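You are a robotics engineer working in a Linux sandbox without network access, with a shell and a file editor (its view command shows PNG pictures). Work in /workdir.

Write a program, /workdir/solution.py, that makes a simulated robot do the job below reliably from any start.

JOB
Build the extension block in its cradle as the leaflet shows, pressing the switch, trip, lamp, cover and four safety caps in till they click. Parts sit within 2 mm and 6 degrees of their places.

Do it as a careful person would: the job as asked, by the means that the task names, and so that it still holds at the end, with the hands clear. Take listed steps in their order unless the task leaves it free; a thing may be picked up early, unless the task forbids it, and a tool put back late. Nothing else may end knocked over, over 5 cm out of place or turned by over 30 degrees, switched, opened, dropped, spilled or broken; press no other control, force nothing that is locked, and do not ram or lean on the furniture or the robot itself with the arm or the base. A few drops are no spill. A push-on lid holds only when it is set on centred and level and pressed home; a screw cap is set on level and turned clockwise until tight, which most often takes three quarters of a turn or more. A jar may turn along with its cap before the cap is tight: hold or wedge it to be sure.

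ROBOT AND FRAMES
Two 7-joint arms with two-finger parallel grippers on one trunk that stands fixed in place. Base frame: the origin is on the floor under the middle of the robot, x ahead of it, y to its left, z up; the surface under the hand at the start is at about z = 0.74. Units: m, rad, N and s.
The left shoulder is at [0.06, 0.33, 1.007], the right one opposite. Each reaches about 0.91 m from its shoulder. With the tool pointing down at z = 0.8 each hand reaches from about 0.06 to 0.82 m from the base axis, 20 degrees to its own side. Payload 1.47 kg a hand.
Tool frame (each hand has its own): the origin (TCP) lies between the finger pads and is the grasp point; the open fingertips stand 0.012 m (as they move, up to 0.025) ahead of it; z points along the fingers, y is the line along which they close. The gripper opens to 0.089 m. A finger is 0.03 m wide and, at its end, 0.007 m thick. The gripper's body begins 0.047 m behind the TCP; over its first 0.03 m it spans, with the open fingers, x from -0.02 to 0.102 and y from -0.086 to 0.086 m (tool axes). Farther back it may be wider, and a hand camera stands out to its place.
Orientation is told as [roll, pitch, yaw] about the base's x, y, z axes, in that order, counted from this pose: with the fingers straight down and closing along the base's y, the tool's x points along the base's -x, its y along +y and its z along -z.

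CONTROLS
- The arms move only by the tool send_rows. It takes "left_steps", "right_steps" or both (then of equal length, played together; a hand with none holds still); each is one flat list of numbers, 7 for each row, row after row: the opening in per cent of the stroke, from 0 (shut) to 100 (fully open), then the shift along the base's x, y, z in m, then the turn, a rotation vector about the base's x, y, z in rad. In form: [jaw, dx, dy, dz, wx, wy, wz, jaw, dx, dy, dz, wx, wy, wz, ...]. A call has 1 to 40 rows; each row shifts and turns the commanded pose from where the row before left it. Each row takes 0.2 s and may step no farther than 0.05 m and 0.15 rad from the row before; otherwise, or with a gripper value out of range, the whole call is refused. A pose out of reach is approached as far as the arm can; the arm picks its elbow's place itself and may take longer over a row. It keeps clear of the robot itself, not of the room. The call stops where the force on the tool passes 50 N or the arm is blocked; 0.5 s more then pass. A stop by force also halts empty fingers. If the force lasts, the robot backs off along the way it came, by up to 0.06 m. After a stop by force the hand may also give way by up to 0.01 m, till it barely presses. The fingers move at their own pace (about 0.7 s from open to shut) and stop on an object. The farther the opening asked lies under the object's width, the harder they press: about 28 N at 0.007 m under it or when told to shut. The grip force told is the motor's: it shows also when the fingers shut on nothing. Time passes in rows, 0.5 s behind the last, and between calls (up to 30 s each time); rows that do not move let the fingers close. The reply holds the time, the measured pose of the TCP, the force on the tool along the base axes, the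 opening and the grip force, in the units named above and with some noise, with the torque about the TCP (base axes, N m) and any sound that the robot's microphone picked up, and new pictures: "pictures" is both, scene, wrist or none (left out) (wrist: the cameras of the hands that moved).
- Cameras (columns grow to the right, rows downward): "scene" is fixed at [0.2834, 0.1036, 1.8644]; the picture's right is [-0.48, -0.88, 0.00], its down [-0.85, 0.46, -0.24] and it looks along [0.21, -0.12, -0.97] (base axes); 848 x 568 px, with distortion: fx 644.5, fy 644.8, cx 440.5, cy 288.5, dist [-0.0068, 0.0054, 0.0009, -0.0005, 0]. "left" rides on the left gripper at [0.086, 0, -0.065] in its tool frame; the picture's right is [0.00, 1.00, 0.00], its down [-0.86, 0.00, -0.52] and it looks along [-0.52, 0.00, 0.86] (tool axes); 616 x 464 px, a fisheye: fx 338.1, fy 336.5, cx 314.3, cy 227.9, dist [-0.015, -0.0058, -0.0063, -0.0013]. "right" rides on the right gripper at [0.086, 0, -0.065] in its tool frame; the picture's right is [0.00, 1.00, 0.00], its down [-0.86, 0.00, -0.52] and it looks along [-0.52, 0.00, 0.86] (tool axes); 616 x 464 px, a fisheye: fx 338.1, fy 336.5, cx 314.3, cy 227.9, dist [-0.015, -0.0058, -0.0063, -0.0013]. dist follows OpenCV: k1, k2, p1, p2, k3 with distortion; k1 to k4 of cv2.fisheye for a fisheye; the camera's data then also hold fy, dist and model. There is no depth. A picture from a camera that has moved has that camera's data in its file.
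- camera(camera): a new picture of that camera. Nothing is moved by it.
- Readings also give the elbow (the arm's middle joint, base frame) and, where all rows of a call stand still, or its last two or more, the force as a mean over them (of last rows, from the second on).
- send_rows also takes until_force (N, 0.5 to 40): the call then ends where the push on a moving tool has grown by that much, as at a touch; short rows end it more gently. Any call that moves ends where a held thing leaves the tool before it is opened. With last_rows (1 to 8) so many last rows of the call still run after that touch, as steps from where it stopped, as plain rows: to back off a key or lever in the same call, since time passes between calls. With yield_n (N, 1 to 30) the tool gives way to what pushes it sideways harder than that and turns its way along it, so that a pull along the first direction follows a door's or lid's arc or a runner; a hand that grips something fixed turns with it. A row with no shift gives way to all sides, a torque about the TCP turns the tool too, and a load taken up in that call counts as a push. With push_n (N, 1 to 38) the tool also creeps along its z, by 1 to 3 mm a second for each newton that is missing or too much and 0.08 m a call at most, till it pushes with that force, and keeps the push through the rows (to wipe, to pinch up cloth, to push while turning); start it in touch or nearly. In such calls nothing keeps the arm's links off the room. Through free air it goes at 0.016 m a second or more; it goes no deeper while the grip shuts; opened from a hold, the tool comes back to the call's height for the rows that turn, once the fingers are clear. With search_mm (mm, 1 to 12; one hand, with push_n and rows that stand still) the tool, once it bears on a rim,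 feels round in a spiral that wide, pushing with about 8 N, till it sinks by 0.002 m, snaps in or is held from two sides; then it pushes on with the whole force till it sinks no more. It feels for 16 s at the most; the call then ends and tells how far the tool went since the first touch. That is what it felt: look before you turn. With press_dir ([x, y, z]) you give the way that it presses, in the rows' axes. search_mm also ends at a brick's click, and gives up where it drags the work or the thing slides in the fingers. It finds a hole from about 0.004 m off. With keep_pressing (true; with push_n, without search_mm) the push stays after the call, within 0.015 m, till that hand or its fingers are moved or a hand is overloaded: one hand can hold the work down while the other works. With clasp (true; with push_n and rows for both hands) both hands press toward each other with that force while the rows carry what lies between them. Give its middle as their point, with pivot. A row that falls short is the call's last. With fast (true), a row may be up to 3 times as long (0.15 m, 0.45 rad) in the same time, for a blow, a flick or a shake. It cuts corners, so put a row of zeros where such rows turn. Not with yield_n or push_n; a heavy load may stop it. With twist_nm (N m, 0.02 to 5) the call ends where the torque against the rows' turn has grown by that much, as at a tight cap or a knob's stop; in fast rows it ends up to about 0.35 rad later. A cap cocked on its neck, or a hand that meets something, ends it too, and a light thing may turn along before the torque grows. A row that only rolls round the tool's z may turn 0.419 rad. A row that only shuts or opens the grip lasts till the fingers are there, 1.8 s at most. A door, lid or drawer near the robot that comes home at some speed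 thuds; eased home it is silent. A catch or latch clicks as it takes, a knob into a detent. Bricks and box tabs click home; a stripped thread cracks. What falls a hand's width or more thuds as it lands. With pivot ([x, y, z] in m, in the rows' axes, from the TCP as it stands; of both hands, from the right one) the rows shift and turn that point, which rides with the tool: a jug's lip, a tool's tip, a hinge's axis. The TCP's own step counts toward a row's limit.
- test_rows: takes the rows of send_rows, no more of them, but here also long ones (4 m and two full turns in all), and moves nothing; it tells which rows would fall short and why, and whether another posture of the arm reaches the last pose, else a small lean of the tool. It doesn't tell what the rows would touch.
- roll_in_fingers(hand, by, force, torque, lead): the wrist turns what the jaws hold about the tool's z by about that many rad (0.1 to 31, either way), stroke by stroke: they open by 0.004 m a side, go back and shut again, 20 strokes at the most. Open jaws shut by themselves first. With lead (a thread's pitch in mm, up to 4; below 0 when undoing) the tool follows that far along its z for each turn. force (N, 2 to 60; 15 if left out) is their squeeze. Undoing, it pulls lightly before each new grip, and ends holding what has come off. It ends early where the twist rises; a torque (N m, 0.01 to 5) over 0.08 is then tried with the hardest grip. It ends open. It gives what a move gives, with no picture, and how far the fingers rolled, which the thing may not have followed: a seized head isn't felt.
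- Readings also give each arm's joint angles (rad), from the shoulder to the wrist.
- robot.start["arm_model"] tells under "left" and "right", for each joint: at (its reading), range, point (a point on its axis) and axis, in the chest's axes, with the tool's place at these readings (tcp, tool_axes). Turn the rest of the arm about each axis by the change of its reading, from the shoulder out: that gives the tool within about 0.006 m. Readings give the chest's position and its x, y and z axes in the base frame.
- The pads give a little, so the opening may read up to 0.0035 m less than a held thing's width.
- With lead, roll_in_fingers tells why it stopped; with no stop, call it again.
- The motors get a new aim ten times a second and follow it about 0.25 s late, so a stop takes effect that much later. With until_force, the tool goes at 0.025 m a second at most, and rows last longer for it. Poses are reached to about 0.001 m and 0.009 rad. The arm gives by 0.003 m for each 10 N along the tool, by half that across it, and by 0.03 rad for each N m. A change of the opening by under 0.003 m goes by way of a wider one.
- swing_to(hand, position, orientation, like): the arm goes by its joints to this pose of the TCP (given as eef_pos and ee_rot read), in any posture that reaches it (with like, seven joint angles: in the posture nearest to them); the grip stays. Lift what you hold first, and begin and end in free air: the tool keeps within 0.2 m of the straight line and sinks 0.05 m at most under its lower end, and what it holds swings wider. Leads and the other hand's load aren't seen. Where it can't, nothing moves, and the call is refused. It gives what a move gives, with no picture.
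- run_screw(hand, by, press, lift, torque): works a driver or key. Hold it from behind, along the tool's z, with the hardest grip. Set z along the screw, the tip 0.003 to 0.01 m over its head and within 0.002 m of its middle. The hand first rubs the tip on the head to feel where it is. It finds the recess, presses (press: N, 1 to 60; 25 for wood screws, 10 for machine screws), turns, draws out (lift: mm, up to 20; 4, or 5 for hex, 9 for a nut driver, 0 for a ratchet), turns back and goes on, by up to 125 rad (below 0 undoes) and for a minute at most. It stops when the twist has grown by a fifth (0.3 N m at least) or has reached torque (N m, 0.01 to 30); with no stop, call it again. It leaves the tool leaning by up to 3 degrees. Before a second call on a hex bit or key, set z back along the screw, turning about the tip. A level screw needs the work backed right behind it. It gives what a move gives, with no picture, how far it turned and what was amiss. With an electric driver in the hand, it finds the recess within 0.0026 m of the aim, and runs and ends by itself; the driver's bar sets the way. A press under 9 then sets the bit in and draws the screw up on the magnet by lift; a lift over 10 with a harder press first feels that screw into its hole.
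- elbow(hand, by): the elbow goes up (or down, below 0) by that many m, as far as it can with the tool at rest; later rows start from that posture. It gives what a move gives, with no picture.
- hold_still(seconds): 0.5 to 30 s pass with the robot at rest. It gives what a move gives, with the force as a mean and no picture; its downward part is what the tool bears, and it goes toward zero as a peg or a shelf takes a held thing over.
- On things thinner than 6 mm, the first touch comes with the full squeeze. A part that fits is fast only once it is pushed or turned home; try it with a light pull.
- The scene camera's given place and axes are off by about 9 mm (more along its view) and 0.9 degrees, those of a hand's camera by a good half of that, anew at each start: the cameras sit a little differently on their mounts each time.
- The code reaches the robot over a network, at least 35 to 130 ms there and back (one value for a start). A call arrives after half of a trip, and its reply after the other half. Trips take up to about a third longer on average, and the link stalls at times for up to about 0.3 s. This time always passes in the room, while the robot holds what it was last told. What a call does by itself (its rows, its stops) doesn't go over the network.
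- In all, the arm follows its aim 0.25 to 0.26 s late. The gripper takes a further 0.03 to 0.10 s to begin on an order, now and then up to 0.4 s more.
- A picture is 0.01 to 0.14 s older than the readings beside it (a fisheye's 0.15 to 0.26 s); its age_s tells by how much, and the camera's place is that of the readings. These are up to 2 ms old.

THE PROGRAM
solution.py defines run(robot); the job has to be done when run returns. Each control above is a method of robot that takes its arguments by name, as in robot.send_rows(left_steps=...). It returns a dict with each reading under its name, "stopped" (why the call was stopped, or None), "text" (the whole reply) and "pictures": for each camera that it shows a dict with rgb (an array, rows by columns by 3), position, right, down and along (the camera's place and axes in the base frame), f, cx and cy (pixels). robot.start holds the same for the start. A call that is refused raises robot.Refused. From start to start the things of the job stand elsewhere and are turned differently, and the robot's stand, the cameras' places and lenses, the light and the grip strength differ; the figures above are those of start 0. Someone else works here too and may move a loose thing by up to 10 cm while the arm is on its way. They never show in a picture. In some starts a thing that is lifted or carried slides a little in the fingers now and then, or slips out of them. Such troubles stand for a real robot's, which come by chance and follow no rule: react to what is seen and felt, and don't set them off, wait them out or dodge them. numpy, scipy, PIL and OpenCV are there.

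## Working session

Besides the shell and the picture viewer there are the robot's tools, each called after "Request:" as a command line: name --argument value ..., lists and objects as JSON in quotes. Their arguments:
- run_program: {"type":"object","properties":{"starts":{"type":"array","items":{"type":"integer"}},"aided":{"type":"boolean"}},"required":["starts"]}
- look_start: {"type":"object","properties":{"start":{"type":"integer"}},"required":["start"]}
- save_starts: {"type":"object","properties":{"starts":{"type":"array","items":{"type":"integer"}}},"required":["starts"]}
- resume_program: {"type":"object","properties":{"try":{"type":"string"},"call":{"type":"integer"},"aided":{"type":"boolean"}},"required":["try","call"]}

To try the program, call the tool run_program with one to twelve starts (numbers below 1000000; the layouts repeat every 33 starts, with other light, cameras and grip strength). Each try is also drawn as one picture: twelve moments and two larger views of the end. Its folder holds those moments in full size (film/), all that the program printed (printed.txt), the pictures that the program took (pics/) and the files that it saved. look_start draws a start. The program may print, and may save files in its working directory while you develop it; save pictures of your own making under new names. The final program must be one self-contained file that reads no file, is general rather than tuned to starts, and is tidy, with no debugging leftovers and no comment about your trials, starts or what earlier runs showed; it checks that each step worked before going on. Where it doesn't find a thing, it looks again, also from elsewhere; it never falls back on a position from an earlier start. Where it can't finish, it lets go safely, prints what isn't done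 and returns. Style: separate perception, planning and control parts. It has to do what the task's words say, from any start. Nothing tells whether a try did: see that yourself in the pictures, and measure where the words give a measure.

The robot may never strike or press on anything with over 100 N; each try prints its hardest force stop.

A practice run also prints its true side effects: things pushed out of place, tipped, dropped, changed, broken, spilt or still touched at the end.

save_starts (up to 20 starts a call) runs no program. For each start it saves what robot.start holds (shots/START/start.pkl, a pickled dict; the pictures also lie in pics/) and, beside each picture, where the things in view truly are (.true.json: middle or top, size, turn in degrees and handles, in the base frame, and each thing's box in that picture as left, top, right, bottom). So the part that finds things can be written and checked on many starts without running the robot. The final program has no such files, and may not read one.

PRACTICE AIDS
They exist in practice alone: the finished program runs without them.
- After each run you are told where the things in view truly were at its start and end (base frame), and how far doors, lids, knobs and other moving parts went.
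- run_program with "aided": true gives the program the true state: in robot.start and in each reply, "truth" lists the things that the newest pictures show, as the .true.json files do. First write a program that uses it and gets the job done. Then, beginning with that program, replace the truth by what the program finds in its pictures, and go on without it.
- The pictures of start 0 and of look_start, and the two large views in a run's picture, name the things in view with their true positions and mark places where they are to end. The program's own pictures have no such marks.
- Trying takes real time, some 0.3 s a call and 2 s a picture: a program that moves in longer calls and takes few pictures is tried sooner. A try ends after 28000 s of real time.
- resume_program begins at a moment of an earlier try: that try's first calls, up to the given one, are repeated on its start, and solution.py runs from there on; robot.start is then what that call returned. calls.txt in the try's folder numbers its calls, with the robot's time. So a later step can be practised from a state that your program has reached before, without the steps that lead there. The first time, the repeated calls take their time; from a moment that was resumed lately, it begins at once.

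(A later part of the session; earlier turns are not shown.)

View /workdir/v/a8.png

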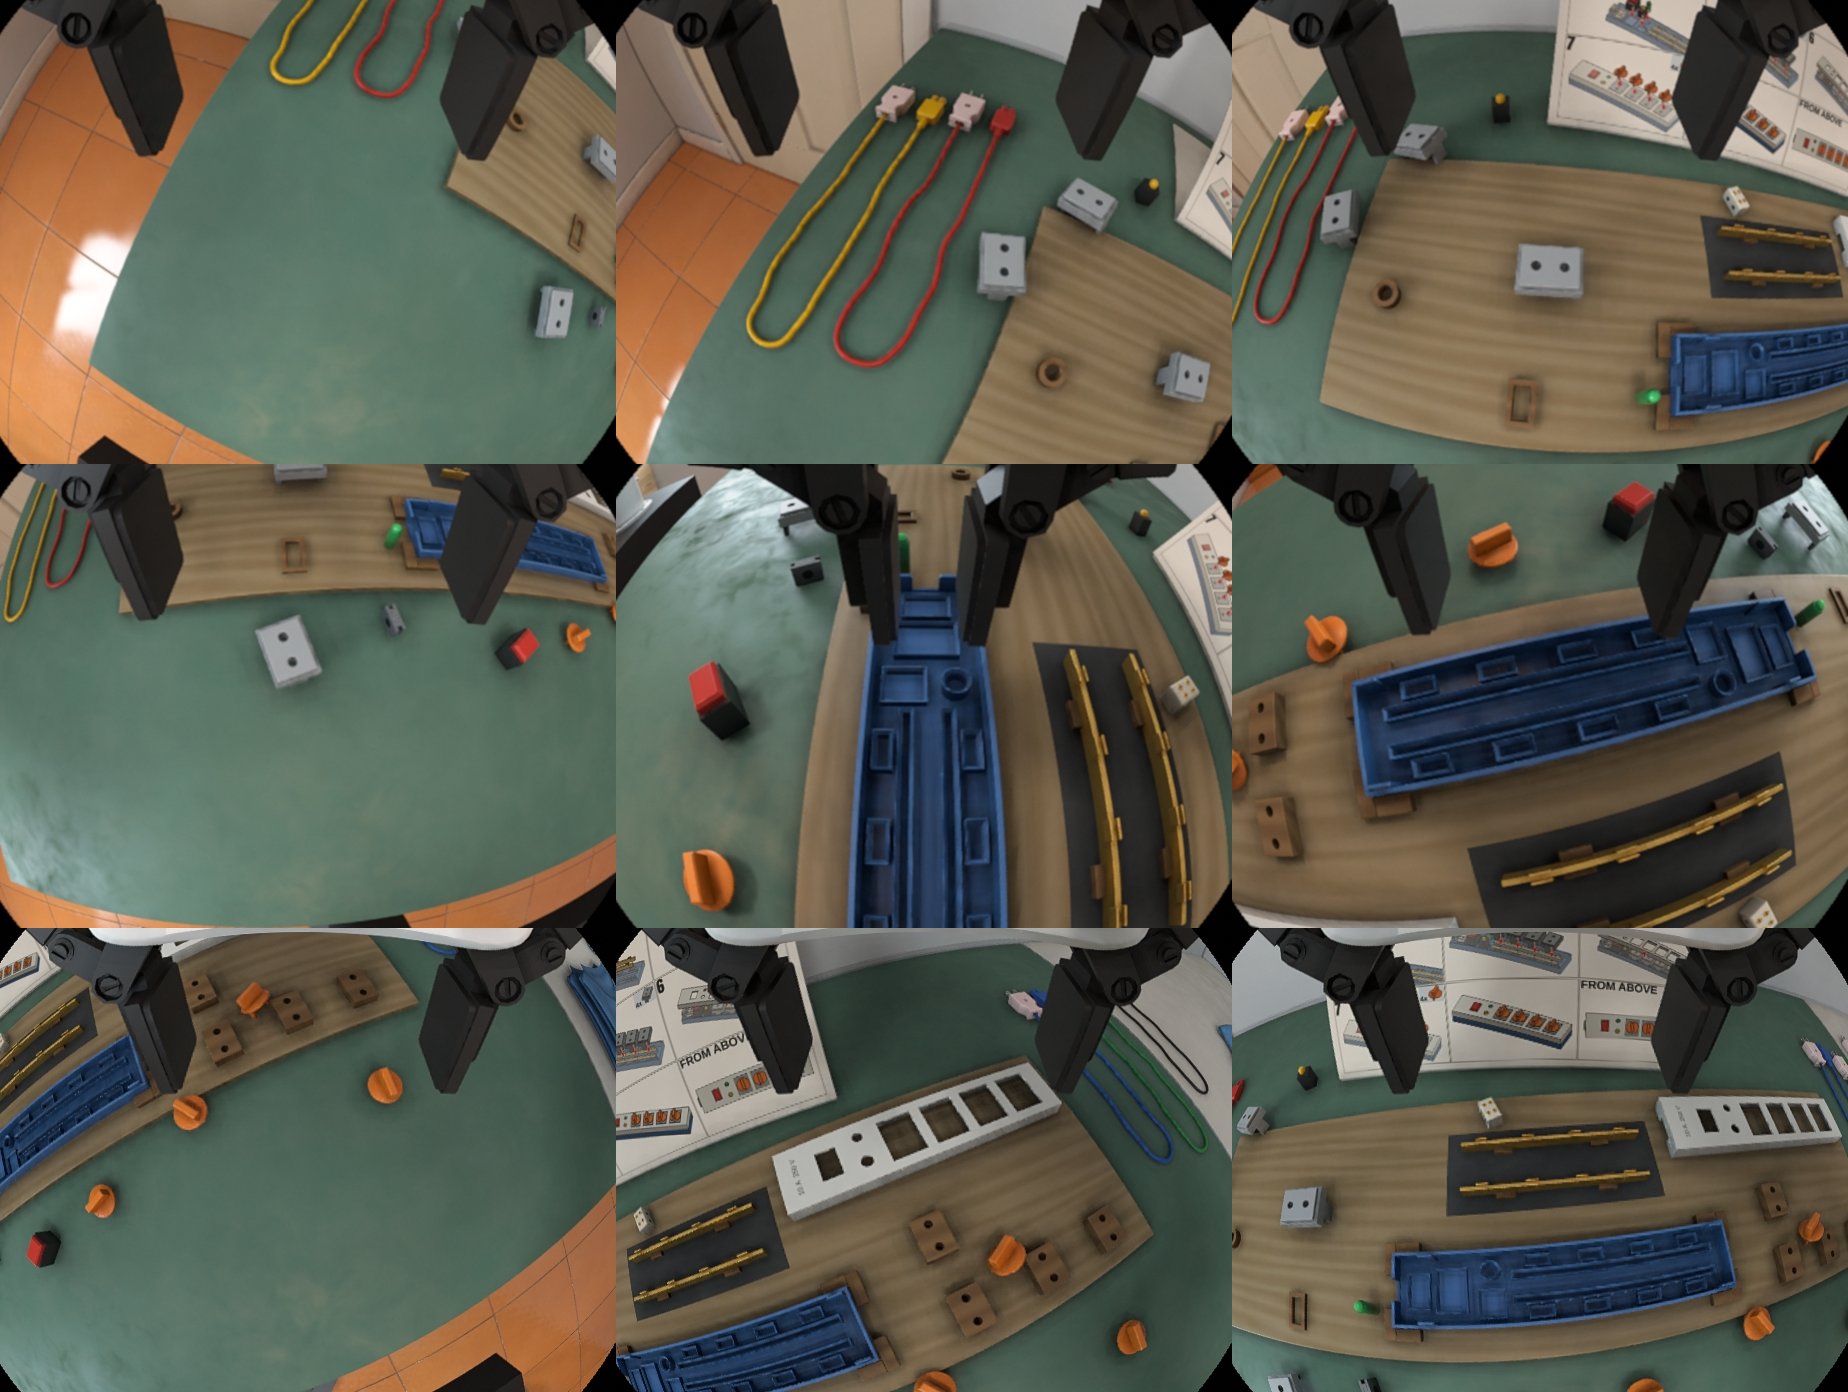

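```bash
cd /workdir; cat src/35_colour.py
```

```text
# ======================================================================================
# Perception: what each pixel's colour speaks for
# ======================================================================================

# Each colour lit, shaded and with a sheen: means and spreads of 100 log of red/green, blue/green and brightness.
PALETTE = {
    MAT: [(-19, -11, 461, 3, 3, 20), (-17, -11, 425, 4, 4, 25)],
    WOOD: [(13, -23, 468, 3, 4, 19), (15, -25, 420, 8, 6, 26)],
    PAD: [(0, -1, 420, 3, 3, 16)],
    BLUE: [(-31, 32, 442, 6, 4, 31), (-34, 33, 411, 10, 7, 29)],
    BLACK: [(4, -5, 405, 5, 6, 18), (3, -7, 376, 6, 5, 23)],
    SLATE: [(-2, 1, 472, 3, 2, 15), (0, -2, 406, 5, 5, 37)],
    GREY: [(-2, 1, 499, 2, 2, 20), (0, -2, 454, 5, 4, 29)],
    WHITE: [(1, -4, 535, 2, 3, 17), (3, -7, 478, 5, 5, 29)],
    ORANGE: [(53, -62, 471, 5, 11, 20), (56, -73, 445, 6, 10, 22), (36, -24, 495, 7, 12, 22)],
    BRASS: [(19, -49, 490, 5, 9, 18), (21, -53, 433, 7, 15, 27)],
    YELLOW: [(22, -97, 470, 5, 28, 23), (24, -91, 434, 6, 29, 30)],
    RED: [(86, -10, 457, 15, 4, 18), (81, -12, 415, 18, 4, 23), (48, -3, 470, 12, 4, 28)],
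    GREEN: [(-74, -47, 470, 11, 5, 18), (-56, -45, 407, 23, 7, 30)],
    HOLE: [(-2, 1, 428, 4, 3, 37), (5, -8, 361, 7, 8, 36)],
}


def balanced_colours(view):
    """Planes of each pixel's hues and brightness, less the cast that the mat and the board show."""
    colours = view.smooth @ (np.array([[3, 0, 1], [-3, -3, 1], [0, 3, 1]], np.float32) * 100 / 3)
    means, spreads = np.split(np.array([PALETTE[MAT][0], PALETTE[WOOD][0]], np.float32), 2, axis=1)
    misses, cast = colours[::6, ::6].reshape(-1, 1, 3) - means, np.zeros(3, np.float32)
    for width in (3, 2, 1.5):
        weights = np.exp(-0.5 * norm((misses - cast) / spreads / width) ** 2)[..., None] / spreads ** 2 + 1e-12
        cast = np.sum(weights * misses, axis=(0, 1)) / weights.sum(axis=(0, 1))
    return cv2.split(colours - cast)


def colour_density(planes, colour):
    """How common each pixel's look is for a colour; 1 is as common as for a thing of any colour."""
    density = 0
    for look in PALETTE[colour]:
        squared = sum(np.square(plane - mean) / (5 * spread ** 2) for plane, mean, spread in zip(planes, look, look[3:]))
        density += 33000 / math.prod(look[3:]) / np.square(np.square(1 + squared))
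    return density


class Evidence:
    """For each pixel of a view and each colour: from -1 (the ground shows) to 1 (that colour does).

    It is 0 where the view is blocked by the hand, the board's edge or a thing that is known already."""

    def __init__(self, view, shell=None):
        self.view, self.shell, self.blockers = view, shell, []
        coarse = np.mgrid[:view.lens.size[0]:2, :view.lens.size[1]:2].T + 0.5
        self.rays = view.rays(coarse).astype(np.float32)
        colours = balanced_colours(view)
        ground = colour_density(colours, MAT) + colour_density(colours, WOOD)
        if shell is not None:
            level = apply(inverse(shell), view.on_level(self.rays, shell[2, 3]))
            self.board = self._grown(BOARD_SLAB.covers(level), 0)
            ground += colour_density(colours, PAD) * self._grown(BOARD_PAD.covers(level), 3)
            ground += colour_density(colours, BLUE) * self._grown(self._outline(SHELL_BULK, shell), 5)
        self.maps = np.zeros((NOT_GROUND + 1, *ground.shape), np.int8)
        self.maps[MAT] = 100 * (ground - 1) / (ground + 1)
        self.maps[NOT_GROUND] = -self.maps[MAT]
        for colour in range(BLUE, NOT_GROUND):
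            density = colour_density(colours, colour)
            self.maps[colour] = 100 * (density - ground - 0.5) / (density + ground + 1)
        self.open = self._grown(view.lens.covers(coarse), 0)
        self.blank(jaws(view.tool, view.opening), 3)

    def _outline(self, shape, pose):
        return self.view.hidden(self.view.eye + self.rays.reshape(-1, 3), [(shape, pose)]).reshape(self.rays.shape[:2])

    def _grown(self, coarse, margin):
        fine = cv2.resize(coarse.astype(np.uint8), self.view.lens.size.tolist(), interpolation=cv2.INTER_NEAREST)
        return cv2.dilate(fine, np.ones((2 * margin + 1, 2 * margin + 1), np.uint8)) > 0

    def blank(self, bodies, margin=2):
        """Rules out where known things show, save where a vivid thing of another colour lies before them."""
        vivid = self.maps[VIVID].max(axis=0).astype(np.int16)
        for shape, pose in bodies:
            foreign = (vivid > 60) & (vivid - self.maps[shape.colours].max(axis=0) > 80)
            foreign = cv2.dilate(cv2.erode(foreign.astype(np.uint8), np.ones((3, 3))), np.ones((9, 9))) > 0
            self.open &= foreign | ~self._grown(self._outline(shape, pose), margin)
        self.maps *= self.open

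    def at(self, points, colours):
        """The evidence at the places where points are seen, and whether those are open to view."""
        column, row = np.moveaxis(np.clip(self.view.project(points) + 0.5, 0, self.view.lens.size - 1).astype(int), -1, 0)
        open_to_view = self.open[row, column]
        if self.shell is not None:
            low = self.board[row, column] & (points[..., 2] < self.shell[2, 3])
            open_to_view[low] &= BOARD_SLAB.covers(apply(inverse(self.shell), points[low]))
        return self.maps[colours, row, column] * open_to_view / np.float32(100), open_to_view

    def likeness(self, shape):
        """A map from 0 to 1 of the colours of a shape."""
        return self.maps[shape.colours].max(axis=0) / np.float32(200) + np.float32(0.5)
```

```bash
cd /workdir; wc -l src/*; cat src/45_search*
```

```text
   222 src/10_geometry.py
   113 src/20_models.py
   110 src/25_kinds.py
   186 src/30_view.py
    98 src/35_colour.py
   128 src/40_fit.py
   224 src/45_search.py
   101 src/50_arm.py
   138 src/55_bench.py
    78 src/60_grasps.py
   228 src/65_plans.py
    53 src/67_routes.py
   168 src/70_hand.py
   178 src/75_scout.py
   164 src/80_fitter.py
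   122 src/90_job.py
  2311 total
# ======================================================================================
# Perception: finding things
# ======================================================================================

WORK_AREA = ((0.26, -0.62), (0.97, 0.62))


def ground_level(shell, points):
    """The height of the board or the table under points."""
    if shell is None:
        return np.full(points.shape[:-1], BOARD_TOP)
    return np.where(BOARD_SLAB.covers(apply(inverse(shell), points)), shell[2, 3], TABLE_TOP)


class Finder:
    """Searches a few sights for the things that lie on the bench."""

    CELL = 0.003

    def __init__(self, sights, shell):
        self.sights, self.shell = sights, shell
        self.random = np.random.default_rng(0)

    def blank(self, bodies):
        for sight in self.sights:
            sight.blank(bodies)

    def consensus(self, area, colours, height):
        """A grid of points that high over the ground, and the share of the sights that see these colours there."""
        points = np.mgrid[area[0][0]:area[1][0]:self.CELL, area[0][1]:area[1][1]:self.CELL, 0:1][..., 0].transpose(1, 2, 0)
        points = points.astype(np.float32)
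        points[..., 2] = ground_level(self.shell, points) + height
        sums, weights = np.zeros((2, *points.shape[:2]))
        for sight in self.sights:
            evidence, open_to_view = sight.at(points, np.array(colours)[:, None, None])
            weight = open_to_view * (0.25 / norm(points - sight.view.eye)) ** 4
            sums += weight * evidence.max(axis=0).clip(0)
            weights += weight
        return points, sums / (weights + 0.03)

    def _seeds(self, kind, area, count):
        """Places where the colours of a kind stand out."""
        points, values = self.consensus(area, [c for c in kind.shape.colours if c != HOLE], 0.007)
        spacing = int(max(0.009, 0.12 * kind.shape.size.max()) / self.CELL)
        blur = 0.28 * np.median(kind.shape.size) / self.CELL
        values = cv2.GaussianBlur(values, (0, 0), blur) - cv2.GaussianBlur(values, (0, 0), 4 * blur)
        peaks = (values == cv2.dilate(values, np.ones((2 * spacing + 1,) * 2))) & (values > 0.04)
        return points[peaks][np.argsort(-values[peaks])][:count]

    def climb(self, kind, poses, scales, level, tries=24, stride=1):
        """Improves each pose by random steps of shrinking size, along the ground or in every way."""
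        shape = kind.shape
        arms = np.sqrt(shape.size @ shape.size - shape.size ** 2) / 2
        spread = np.r_[0.002 + 0.08 * shape.size, 0.005 / arms]
        for scale in scales:
            steps = self.random.normal(size=(len(poses), tries, 6)) * spread * scale
            steps *= self.random.random(steps.shape) < 0.6
            steps[:, 0] = 0
            steps = steps.reshape(len(poses), -1, 3) @ np.swapaxes(poses[:, :3, :3], 1, 2)
            steps = steps.reshape(-1, 6) * ((1, 1, 0, 0, 0, 1) if level else 1)
            trials = np.repeat(poses, tries, axis=0)
            centres = apply_all(trials, shape.middle[None])[:, 0]
            trials[:, :3, :3] = Rotation.from_rotvec(steps[:, 3:]).as_matrix() @ trials[:, :3, :3]
            trials[:, :3, 3] = centres + steps[:, :3] - trials[:, :3, :3] @ shape.middle
            net = coverage(self.sights, kind, trials, stride)[0].reshape(len(poses), tries)
            poses = trials.reshape(len(poses), tries, 4, 4)[np.arange(len(poses)), net.argmax(axis=1)]
        return poses, net.max(axis=1)

    def _guesses(self, kind, seeds, sectors):
        """For each seed and way of lying, the best turn within each of some sectors."""
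        count = sectors * math.ceil(np.clip(kind.shape.size.max() / 0.003, 12, 48) / sectors)
        poses = np.array([shifted(turned_copies(rest, count), (*seed[:2], ground_level(self.shell, seed)))
                          for seed in seeds for rest in kind.rests]).reshape(-1, count // sectors, 4, 4)
        net = coverage(self.sights, kind, poses.reshape(-1, 4, 4), stride=3)[0].reshape(poses.shape[:2])
        return poses[np.arange(len(poses)), net.argmax(axis=1)]

    def spot(self, kind, area, count):
        """Rough poses of a kind at the likeliest few places of an area."""
        seeds = self._seeds(kind, area, 60)
        if len(seeds) == 0:
            return []
        poses = self._guesses(kind, seeds, 2).reshape(len(seeds), -1, 4, 4)
        for scales, level, places, each in (((1.5, 1), True, 30, 4), ((2, 1.5, 1, 0.7), True, 16, 2), ((1, 0.7, 0.5), False, 16, 1)):
            moved, net = self.climb(kind, poses.reshape(-1, 4, 4), scales, level, stride=3)
            net = net.reshape(poses.shape[:2])
            kept = np.argsort(-net.max(axis=1))[:places, None]
            kept = kept, np.argsort(-net[kept[:, 0]], axis=1)[:, :each]
            poses, net = moved.reshape(poses.shape)[kept], net[kept]
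        found = []
        for pose in poses[net > 0]:
            if not any(kind.overlaps(other, pose) for other in found):
                found.append(pose)
        return found[:count]

    def _showing(self, kind, pose):
        return [sight for sight in self.sights if coverage([sight], kind, pose[None])[1][0] > 20] or self.sights

    def fit(self, kind, pose, reaches=COARSE_TO_FINE[1:]):
        """The sighting nearest to a rough pose."""
        sights = self._showing(kind, pose)
        return Sighting(sights, kind, refine(sights, kind.shape, pose, FREE, reaches))

    def settle(self, free):
        """A sighting made to lie level on the ground, unless the part clearly leans on something."""
        kind, sights = free.kind, self._showing(free.kind, free.pose)
        level = shifted(kind.nearest_rest(free.pose), (*free.centre[:2], ground_level(self.shell, free.centre)))
        if kind.slender:
            rolled = [about(free.centre, turn(roll * free.pose[:3, 0])) @ free.pose for roll in np.linspace(-0.9, 0.9, 11)]
            rolled = [refine(sights, kind.shape, pose, turned_spring(UNROLLED, pose), (4, *FINE)) for pose in rolled]
            free = max((Sighting(sights, kind, pose) for pose in rolled), key=Sighting.rank)
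            free = max(free, self.fit(kind, free.pose, FINE), key=Sighting.rank)
        level = Sighting(sights, kind, refine(sights, kind.shape, level, LEVEL, FINE))
        apart = norm(apply(level.pose, kind.shape.corners) - apply(free.pose, kind.shape.corners)).max()
        if level.merit > free.merit * (0.74 if kind.slender else 0.9 if apart < 0.003 else 0.98):
            return level
        free.pose = shifted(free.pose, Z * max(0, TABLE_TOP - apply(free.pose, kind.shape.corners)[:, 2].min()))
        return free

    def _fit_best(self, kind, poses, count):
        """Sightings from those poses that have enough colour for them and differ in attitude."""
        net, rivals = coverage(self.sights, kind, np.array(poses))[0], []
        for k in np.argsort(-net):
            if net[k] >= net.max() - 0.4 * abs(net.max()) and all(kind.offset(poses[k], r)[1] > 0.25 for r in rivals):
                rivals.append(poses[k])
        return [self.fit(kind, rival) for rival in rivals[:count]]

    def examine(self, kind, pose):
        """Tries every way of lying at the place of a rough pose; gives the best sighting."""
        level = self._guesses(kind, [kind.centre(pose)], 4)
        level = self.climb(kind, level, (1.5, 1, 0.7, 0.5, 0.4, 0.3), level=True, stride=2)[0]
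        loose = self.climb(kind, np.array([pose, *level]), (1, 1, 0.7, 0.7, 0.5, 0.4, 0.3, 0.2), level=False, stride=2)[0]
        return self.confirm(max(self._fit_best(kind, [pose, *level, *loose], 8), key=Sighting.rank))

    def identify(self, part, radius):
        """The best sighting of a part at or near the place where it was last, or None."""
        kind, place = part.kind, part.centre[:2]
        others = [pose for pose in self.spot(kind, (place - radius, place + radius), 2) if kind.offset(pose, part.pose)[0] > 0.006]
        sightings = [self.examine(kind, pose) for pose in (part.pose, *others)]
        sightings = [s for s in sightings if s.trust > 1 and norm(s.centre[:2] - place) < 1.5 * radius]
        return max(sightings, key=Sighting.rank, default=None)

    def confirm(self, sighting):
        """The best of a sighting and those attitudes that look much like it."""
        others = self._fit_best(sighting.kind, [sighting.pose @ flip for flip in sighting.kind.lookalikes], 8)
        return self.settle(max(sighting, *others, key=Sighting.rank))

    def take_stock(self, wanted, area=WORK_AREA):
        """Sightings of the kinds in a list, big ones first; what is found hides what is behind it."""
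        wanted, found = list(wanted), []
        for least_skin in (0.02, 0.003, 0, 0):
            kinds = [kind for kind in KINDS if kind in wanted and kind.shape.skin_areas.sum() > least_skin]
            rivals = [self.fit(kind, pose) for kind in kinds for pose in self.spot(kind, area, wanted.count(kind) + 3)]
            for rival in sorted(rivals, key=lambda sighting: -sighting.quality):
                if rival.kind in wanted and rival.trust > 0.6 \
                        and coverage(self.sights, rival.kind, rival.pose[None])[1][0] > 0.5 * rival.seen:
                    sighting = self.examine(rival.kind, rival.pose)
                    if sighting.trust > 1:
                        wanted.remove(sighting.kind)
                        found.append(sighting)
                        self.blank([sighting.body])
        return found

    def find_held(self, kind, pose, tool):
        """A part in the fingers, which may have slid between the pads. It lies in their shade, so edges alone count."""
        spring = turned_spring(IN_HAND, tool)
        slides = [(0, 0, 0), *(np.vstack([np.eye(3), -np.eye(3)]) * (0.005, 0.005, 0.25))]
        starts = [tool @ pose_of(turn(Y * angle), (x, 0, z)) @ inverse(tool) @ pose for x, z, angle in slides]
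        unmoved, *slid = [Sighting(self.sights, kind, refine(self.sights, kind.shape, start, spring, reaches))
                          for start, reaches in [(pose, FINE), *((start, COARSE_TO_FINE) for start in starts)]]
        best = max(slid, key=lambda sighting: sighting.edges)
        return best if best.edges > 1.2 * unmoved.edges else unmoved

    def _hide_behind(self, bodies):
        for sight in self.sights:
            sight.blockers = bodies

    def find_seated(self, kind, pose, surroundings):
        """A part at or near its seat, where other things hide some of it."""
        self._hide_behind(surroundings)
        return Sighting(self.sights, kind, refine(self.sights, kind.shape, pose, NEAR_SEAT, FINE))

    def follow(self, shape, pose, surroundings):
        """A big level thing that may have shifted: its pose, how many of its edge points were found, and their share."""
        def fitted(start):
            fit = refine(self.sights, shape, start, PLANAR, FINE)
            found = np.concatenate([matched_edges(sight, shape, fit, 2).found(1.0) for sight in self.sights])
            return fit, found.sum(), found.sum() / (len(found) + 1)

        self._hide_behind(surroundings)
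        fits = [fitted(pose)]
        if fits[0][2] < 0.62:
            rough = refine(self.sights, shape, pose, PLANAR, (20, 12, 8, 4))
            fits += [fitted(shifted(rough, 0.0013 * way)) for way in (0, X, -X, Y, -Y)]
        return max(fits, key=lambda fit: fit[1])

    def clutter(self):
        """Points on top of whatever else lies about, such as cords and plugs."""
        points, taken = [], True
        for height in (0.004, 0.014):
            grid, share = self.consensus(WORK_AREA, [NOT_GROUND], height)
            taken = taken & (cv2.morphologyEx(share, cv2.MORPH_OPEN, np.ones((2, 2))) > 0.6)
            points.append(grid[taken] + height * Z)
        return np.vstack(points)

    def find_shell(self):
        """The shell lies on the board; which end is which is left open."""
        return self.find_upright(SHELL_KIND, pose_of(position=BOARD_TOP * Z), np.arange(0.36, 0.76, 0.02),
                                 np.arange(-0.36, 0.37, 0.04), np.arange(20) * np.pi / 20)

    def find_upright(self, kind, frame, x, y, yaws):
        """The best level pose of a big thing, from a grid of places and turns in a frame."""
        poses = np.array([frame @ pose_of(rotation, (*place, 0)) for rotation in map(turn, np.outer(yaws, Z))
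                          for place in itertools.product(x, y)])
        poses = poses[np.argsort(-coverage(self.sights, kind, poses)[0])[:8]]
        poses, net = self.climb(kind, poses, (1, 1, 0.7, 0.5, 0.4, 0.3), level=True)
        return poses[np.argmax(net)]

    def find_leaflet(self):
        """The leaflet stands behind the board and faces it."""
        pose = self.find_upright(LEAFLET_KIND, shifted(self.shell, Z * (TABLE_TOP - BOARD_TOP)),
                                 np.arange(-0.3, 0.3, 0.03), np.arange(0.19, 0.36, 0.01), np.arange(-0.2, 0.21, 0.05))
        return refine(self.sights, LEAFLET, pose, LEVEL, (25, 15, 9, 6, 4))
```

```bash
cd /workdir; cat src/75_scout*; cat src/35_colour*
```

```text
# ======================================================================================
# Control: going to look
# ======================================================================================

# The point looked at (y outward), the tool's pitch and the camera's distance.
SURVEY_LOOKS = ((0.48, 0.35, 0.45, 0.26), (0.73, 0.35, 0.05, 0.28), (0.73, 0.11, 0.05, 0.28), (0.48, 0.11, 0.45, 0.26))
# The tool's yaw and pitch, the camera's distance, the jaws' opening, and how far along the shell it looks.
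CALIBRATION_LOOKS = ((0, 0.45, 0.2, 0.089, 0.08), (0, -0.15, 0.16, 0.045, -0.07), (1.57, 0, 0.17, 0.02, 0.06),
                     (2.9, 0.3, 0.17, 0.066, -0.03), (4.5, 0.3, 0.19, 0.03, 0.04))
SEARCH_POINTS = [np.array([x, y, TABLE_TOP]) for x in (0.42, 0.62, 0.78) for y in (0, 0.22, -0.22, 0.44, -0.44)]


class Scout:
    """Moves the cameras to where they are needed and keeps the picture of the bench up to date."""

    def __init__(self, hands, bench, mover):
        self.hands, self.bench, self.mover = hands, bench, mover
        self.heading = 0.4

    def _look_from(self, hand, tools, jaw=STROKE):
        """The view from the first of some poses that the arm reaches, as a list of one or none."""
        for tool in tools:
            if hand.arm.posture(tool) is not None and self.mover.reach(hand, tool, jaw):
                return [hand.look()]
        return []

    def _look_at(self, point, distance, part=None):
        """Views of a point, or of a part there, from two sides, by the hand that is nearer or out already."""
        relief, screens = self.bench.relief(), self.bench.relief(but=[part]) if part else Relief()
        for hand in sorted(self.hands, key=lambda h: 0.12 * self.mover.parked(h) - h.arm.outward * point[1]):
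            tools = viewpoints(hand.arm, relief, screens, point, distance, self.heading)
            if tools:
                return [view for tool in tools for view in self._look_from(hand, [tool])]
        return []

    def _finder(self, views):
        return Finder([Evidence(view, self.bench.shell) for view in views], self.bench.shell)

    def survey(self):
        """Finds the shell, trues up both cameras on it, and then finds everything else."""
        bench, views, shells = self.bench, [], []
        for hand in self.hands:
            own = []
            for x, y, pitch, distance in SURVEY_LOOKS:
                point = np.array([x, y * hand.arm.outward, BOARD_TOP])
                yaw = np.arctan2(*(point - hand.arm.shoulder)[1::-1]) + self.heading * hand.arm.outward
                own += self._look_from(hand, [camera_pose(point, distance, attitude(yaw, p)) for p in (pitch, pitch - 0.25)])
            shells.append(self._calibrate(hand, shells[0] if shells else self._finder(own).find_shell()))
            bench.shell = nudged(shells[0], step_between(shells[0], shells[-1]) / 2)
            for view in own:
                view.set_mount(hand.mount)
            views += own
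        finder = self._finder(views)
        bench.leaflet = finder.find_leaflet()
        finder.blank([(LEAFLET, bench.leaflet)])
        bench.loose = finder.take_stock(bench.missing())
        bench.clutter = finder.clutter()

    def _calibrate(self, hand, shell):
        views, outward = [], hand.arm.outward
        for yaw, pitch, distance, jaw, along in CALIBRATION_LOOKS:
            point = shell[:3, 3] + (0, along * outward, 0.008)
            views += self._look_from(hand, [camera_pose(point, distance, attitude(outward * yaw + s, pitch)) for s in (0, 0.3, -0.3)], jaw)
        mount, shell, share = max((calibrate(views, start) for start in shell @ SHELL_KIND.twins), key=lambda fit: fit[2])
        if share < 0.5:
            raise Setback("the shell was not made out")
        hand.mount = mount
        return shell

    def search(self, kind):
        """Looks for a part whose place is not known: first where it was last, then everywhere."""
        bench = self.bench
        last = bench.last_seen.get(kind)
        for point in SEARCH_POINTS if last is None else [last, *sorted(SEARCH_POINTS, key=lambda p: norm(p - last))]:
            views = self._look_at(point, 0.22)
            if views:
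                finder = self._finder(views)
                finder.blank([(LEAFLET, bench.leaflet), *bench.parts()])
                bench.loose += finder.take_stock(bench.missing(), (point[:2] - 0.16, point[:2] + 0.16))
            if any(part.kind is kind for part in bench.loose):
                return
        raise Setback(f"no {kind.name} was found")

    def inspect(self, part):
        """Finds the exact pose of a part and of its neighbours. Gives the finder for a last look."""
        bench = self.bench
        finder = self._finder(self._look_at(part.centre, 0.14 + 0.25 * part.kind.shape.size[0], part))
        finder.blank([(LEAFLET, bench.leaflet)])
        for other in bench.loose:
            if other is not part and norm(other.centre - part.centre) < 0.05 + (other.kind.shape.size[0] + part.kind.shape.size[0]) / 2:
                sighting = finder.fit(other.kind, other.pose)
                if sighting.trust > 1 and sighting.seen > 1500:
                    other.pose = finder.settle(sighting).pose
        finder.blank(bench.parts(but=[part]))
        sighting = finder.identify(part, 0.04) if finder.sights else None
        if sighting is None:
            bench.lose(part)
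            raise Setback(f"the {part.kind.name} is not where it was")
        part.pose = sighting.pose
        return finder

    def recheck(self, part, hand, finder):
        """A last look from just above a part. Gives the small motion by which its pose was corrected."""
        kind, before, last = part.kind, part.pose, self._finder([hand.look()])
        last.blank([(LEAFLET, self.bench.leaflet), *self.bench.parts(but=[part])])
        finder = Finder(finder.sights + last.sights, finder.shell)
        part.pose = kind.nearest_twin(finder.confirm(finder.fit(kind, before, FINE)).pose, before)
        distance, angle = kind.offset(part.pose, before)
        if distance > 0.004 or angle > 0.2 or last.fit(kind, part.pose, FINE).traced < 0.5:
            raise Setback(f"the {kind.name} does not lie as it seemed to")
        return part.pose @ inverse(before)

    def check_load(self, hand, helper=None):
        """Finds how a part lies in the fingers, and trues up the shell behind it. Tells whether the part has slid."""
        load, views = hand.load, [each.look() for each in (hand, helper) if each]
        finder, tool = self._finder(views), views[0].tool
        if helper:
            finder.sights[0].blank(jaws(views[1].tool, views[1].opening))
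            finder.sights[1].blank(jaws(tool, views[0].opening))
        seen = inverse(tool) @ finder.find_held(load.kind, tool @ load.pose, tool).pose
        slid = norm(apply(seen, load.kind.shape.corners) - apply(load.pose, load.kind.shape.corners)).max() > 0.0025
        load.pose = nudged(load.pose, step_between(load.pose, seen) * (1 if slid else 0.5))
        if not helper:
            self._track(finder, [(load.kind.shape, tool @ load.pose)])
        return slid

    def _outside(self):
        """What shows of the block, with its place in the shell's frame."""
        return (COVER, COVER_KIND.seats[0]) if self.bench.covered else (SHELL, np.eye(4))

    def _track(self, finder, also=()):
        """Trues up the shell's pose, since the board can slide. Tells whether the block was made out."""
        bench, (shape, place) = self.bench, self._outside()
        others = [body for body in bench.parts() if body[0] is not shape]
        pose, found, share = finder.follow(shape, bench.shell @ place, [*others, *also])
        if found < 100 or share < 0.48:
            return False
        step = step_between(bench.shell, pose @ inverse(place))
        bench.shell = nudged(bench.shell, step * (1 - 1 / (1 + found / 400 + (norm(step[:3]) / 0.0009) ** 4)))
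        return True

    def _sits(self, finder, kind, seat):
        goal = self.bench.shell @ seat
        sighting = finder.find_seated(kind, goal, [(SHELL, self.bench.shell), *self.bench.parts(but=[seat])])
        distance, angle = kind.offset(sighting.pose, goal)
        return sighting.traced > 0.8 and distance < 0.002 and angle < 0.11

    def check_seat(self, kind, seat):
        """Whether a part is seen in its seat by the hand that has just left it, or else from two other sides."""
        views = [min(self.hands, key=self.mover.parked).look()]
        for again in (False, True):
            if again:
                views = self._look_at(kind.centre(self.bench.shell @ seat), 0.15 + 0.25 * kind.shape.size[0])
            finder = self._finder(views)
            if views and self._track(finder) and self._sits(finder, kind, seat):
                return True
        return False

    def audit(self):
        """Looks the block over from end to end. Gives those of its unlatched parts that are not seen in their seats."""
        bench = self.bench
        finder = self._finder([view for x in (-0.08, 0.05) for view in self._look_at(apply(bench.shell, x * X + 0.02 * Z), 0.17)])
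        if not (finder.sights and self._track(finder)):
            self._find_block()
            raise Setback("the block was not where it had been")
        return [(kind, seat) for kind, seat in bench.seated
                if not (bench.covered or kind.clicks or kind.slender or self._sits(finder, kind, seat))]

    def _find_block(self):
        """Looks for a block that has been moved a good way."""
        bench, (shape, place) = self.bench, self._outside()
        views, steps = self._look_at(bench.shell[:3, 3], 0.3), np.arange(-0.12, 0.13, 0.02)
        finder = Finder([Evidence(view) for view in views], None)
        pose = finder.find_upright(COVER_KIND if bench.covered else SHELL_KIND, bench.shell @ place, steps, steps, 4 * steps)
        if views and finder.follow(shape, pose, ())[2] > 0.35:
            bench.shell = finder.follow(shape, pose, ())[0] @ inverse(place)


# ======================================================================================
# Perception: what each pixel's colour speaks for
# ======================================================================================

# Each colour lit, shaded and with a sheen: means and spreads of 100 log of red/green, blue/green and brightness.
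PALETTE = {
    MAT: [(-19, -11, 461, 3, 3, 20), (-17, -11, 425, 4, 4, 25)],
    WOOD: [(13, -23, 468, 3, 4, 19), (15, -25, 420, 8, 6, 26)],
    PAD: [(0, -1, 420, 3, 3, 16)],
    BLUE: [(-31, 32, 442, 6, 4, 31), (-34, 33, 411, 10, 7, 29)],
    BLACK: [(4, -5, 405, 5, 6, 18), (3, -7, 376, 6, 5, 23)],
    SLATE: [(-2, 1, 472, 3, 2, 15), (0, -2, 406, 5, 5, 37)],
    GREY: [(-2, 1, 499, 2, 2, 20), (0, -2, 454, 5, 4, 29)],
    WHITE: [(1, -4, 535, 2, 3, 17), (3, -7, 478, 5, 5, 29)],
    ORANGE: [(53, -62, 471, 5, 11, 20), (56, -73, 445, 6, 10, 22), (36, -24, 495, 7, 12, 22)],
    BRASS: [(19, -49, 490, 5, 9, 18), (21, -53, 433, 7, 15, 27)],
    YELLOW: [(22, -97, 470, 5, 28, 23), (24, -91, 434, 6, 29, 30)],
    RED: [(86, -10, 457, 15, 4, 18), (81, -12, 415, 18, 4, 23), (48, -3, 470, 12, 4, 28)],
    GREEN: [(-74, -47, 470, 11, 5, 18), (-56, -45, 407, 23, 7, 30)],
    HOLE: [(-2, 1, 428, 4, 3, 37), (5, -8, 361, 7, 8, 36)],
}


def balanced_colours(view):
    """Planes of each pixel's hues and brightness, less the cast that the mat and the board show."""
    colours = view.smooth @ (np.array([[3, 0, 1], [-3, -3, 1], [0, 3, 1]], np.float32) * 100 / 3)
    means, spreads = np.split(np.array([PALETTE[MAT][0], PALETTE[WOOD][0]], np.float32), 2, axis=1)
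    misses, cast = colours[::6, ::6].reshape(-1, 1, 3) - means, np.zeros(3, np.float32)
    for width in (3, 2, 1.5):
        weights = np.exp(-0.5 * norm((misses - cast) / spreads / width) ** 2)[..., None] / spreads ** 2 + 1e-12
        cast = np.sum(weights * misses, axis=(0, 1)) / weights.sum(axis=(0, 1))
    return cv2.split(colours - cast)


def colour_density(planes, colour):
    """How common each pixel's look is for a colour; 1 is as common as for a thing of any colour."""
    density = 0
    for look in PALETTE[colour]:
        squared = sum(np.square(plane - mean) / (5 * spread ** 2) for plane, mean, spread in zip(planes, look, look[3:]))
        density += 33000 / math.prod(look[3:]) / np.square(np.square(1 + squared))
    return density


class Evidence:
    """For each pixel of a view and each colour: from -1 (the ground shows) to 1 (that colour does).

    It is 0 where the view is blocked by the hand, the board's edge or a thing that is known already."""

    def __init__(self, view, shell=None):
        self.view, self.shell, self.blockers = view, shell, []
        coarse = np.mgrid[:view.lens.size[0]:2, :view.lens.size[1]:2].T + 0.5
        self.rays = view.rays(coarse).astype(np.float32)
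        colours = balanced_colours(view)
        ground = colour_density(colours, MAT) + colour_density(colours, WOOD)
        if shell is not None:
            level = apply(inverse(shell), view.on_level(self.rays, shell[2, 3]))
            self.board = self._grown(BOARD_SLAB.covers(level), 0)
            ground += colour_density(colours, PAD) * self._grown(BOARD_PAD.covers(level), 3)
            ground += colour_density(colours, BLUE) * self._grown(self._outline(SHELL_BULK, shell), 5)
        self.maps = np.zeros((NOT_GROUND + 1, *ground.shape), np.int8)
        self.maps[MAT] = 100 * (ground - 1) / (ground + 1)
        self.maps[NOT_GROUND] = -self.maps[MAT]
        for colour in range(BLUE, NOT_GROUND):
            density = colour_density(colours, colour)
            self.maps[colour] = 100 * (density - ground - 0.5) / (density + ground + 1)
        self.open = self._grown(view.lens.covers(coarse), 0)
        self.blank(jaws(view.tool, view.opening), 3)

    def _outline(self, shape, pose):
        return self.view.hidden(self.view.eye + self.rays.reshape(-1, 3), [(shape, pose)]).reshape(self.rays.shape[:2])

    def _grown(self, coarse, margin):
        fine = cv2.resize(coarse.astype(np.uint8), self.view.lens.size.tolist(), interpolation=cv2.INTER_NEAREST)
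        return cv2.dilate(fine, np.ones((2 * margin + 1, 2 * margin + 1), np.uint8)) > 0

    def blank(self, bodies, margin=2):
        """Rules out where known things show, save where a vivid thing of another colour lies before them."""
        vivid = self.maps[VIVID].max(axis=0).astype(np.int16)
        for shape, pose in bodies:
            foreign = (vivid > 60) & (vivid - self.maps[shape.colours].max(axis=0) > 80)
            foreign = cv2.dilate(cv2.erode(foreign.astype(np.uint8), np.ones((3, 3))), np.ones((9, 9))) > 0
            self.open &= foreign | ~self._grown(self._outline(shape, pose), margin)
        self.maps *= self.open

    def at(self, points, colours):
        """The evidence at the places where points are seen, and whether those are open to view."""
        column, row = np.moveaxis(np.clip(self.view.project(points) + 0.5, 0, self.view.lens.size - 1).astype(int), -1, 0)
        open_to_view = self.open[row, column]
        if self.shell is not None:
            low = self.board[row, column] & (points[..., 2] < self.shell[2, 3])
            open_to_view[low] &= BOARD_SLAB.covers(apply(inverse(self.shell), points[low]))
        return self.maps[colours, row, column] * open_to_view / np.float32(100), open_to_view

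    def likeness(self, shape):
        """A map from 0 to 1 of the colours of a shape."""
        return self.maps[shape.colours].max(axis=0) / np.float32(200) + np.float32(0.5)
```

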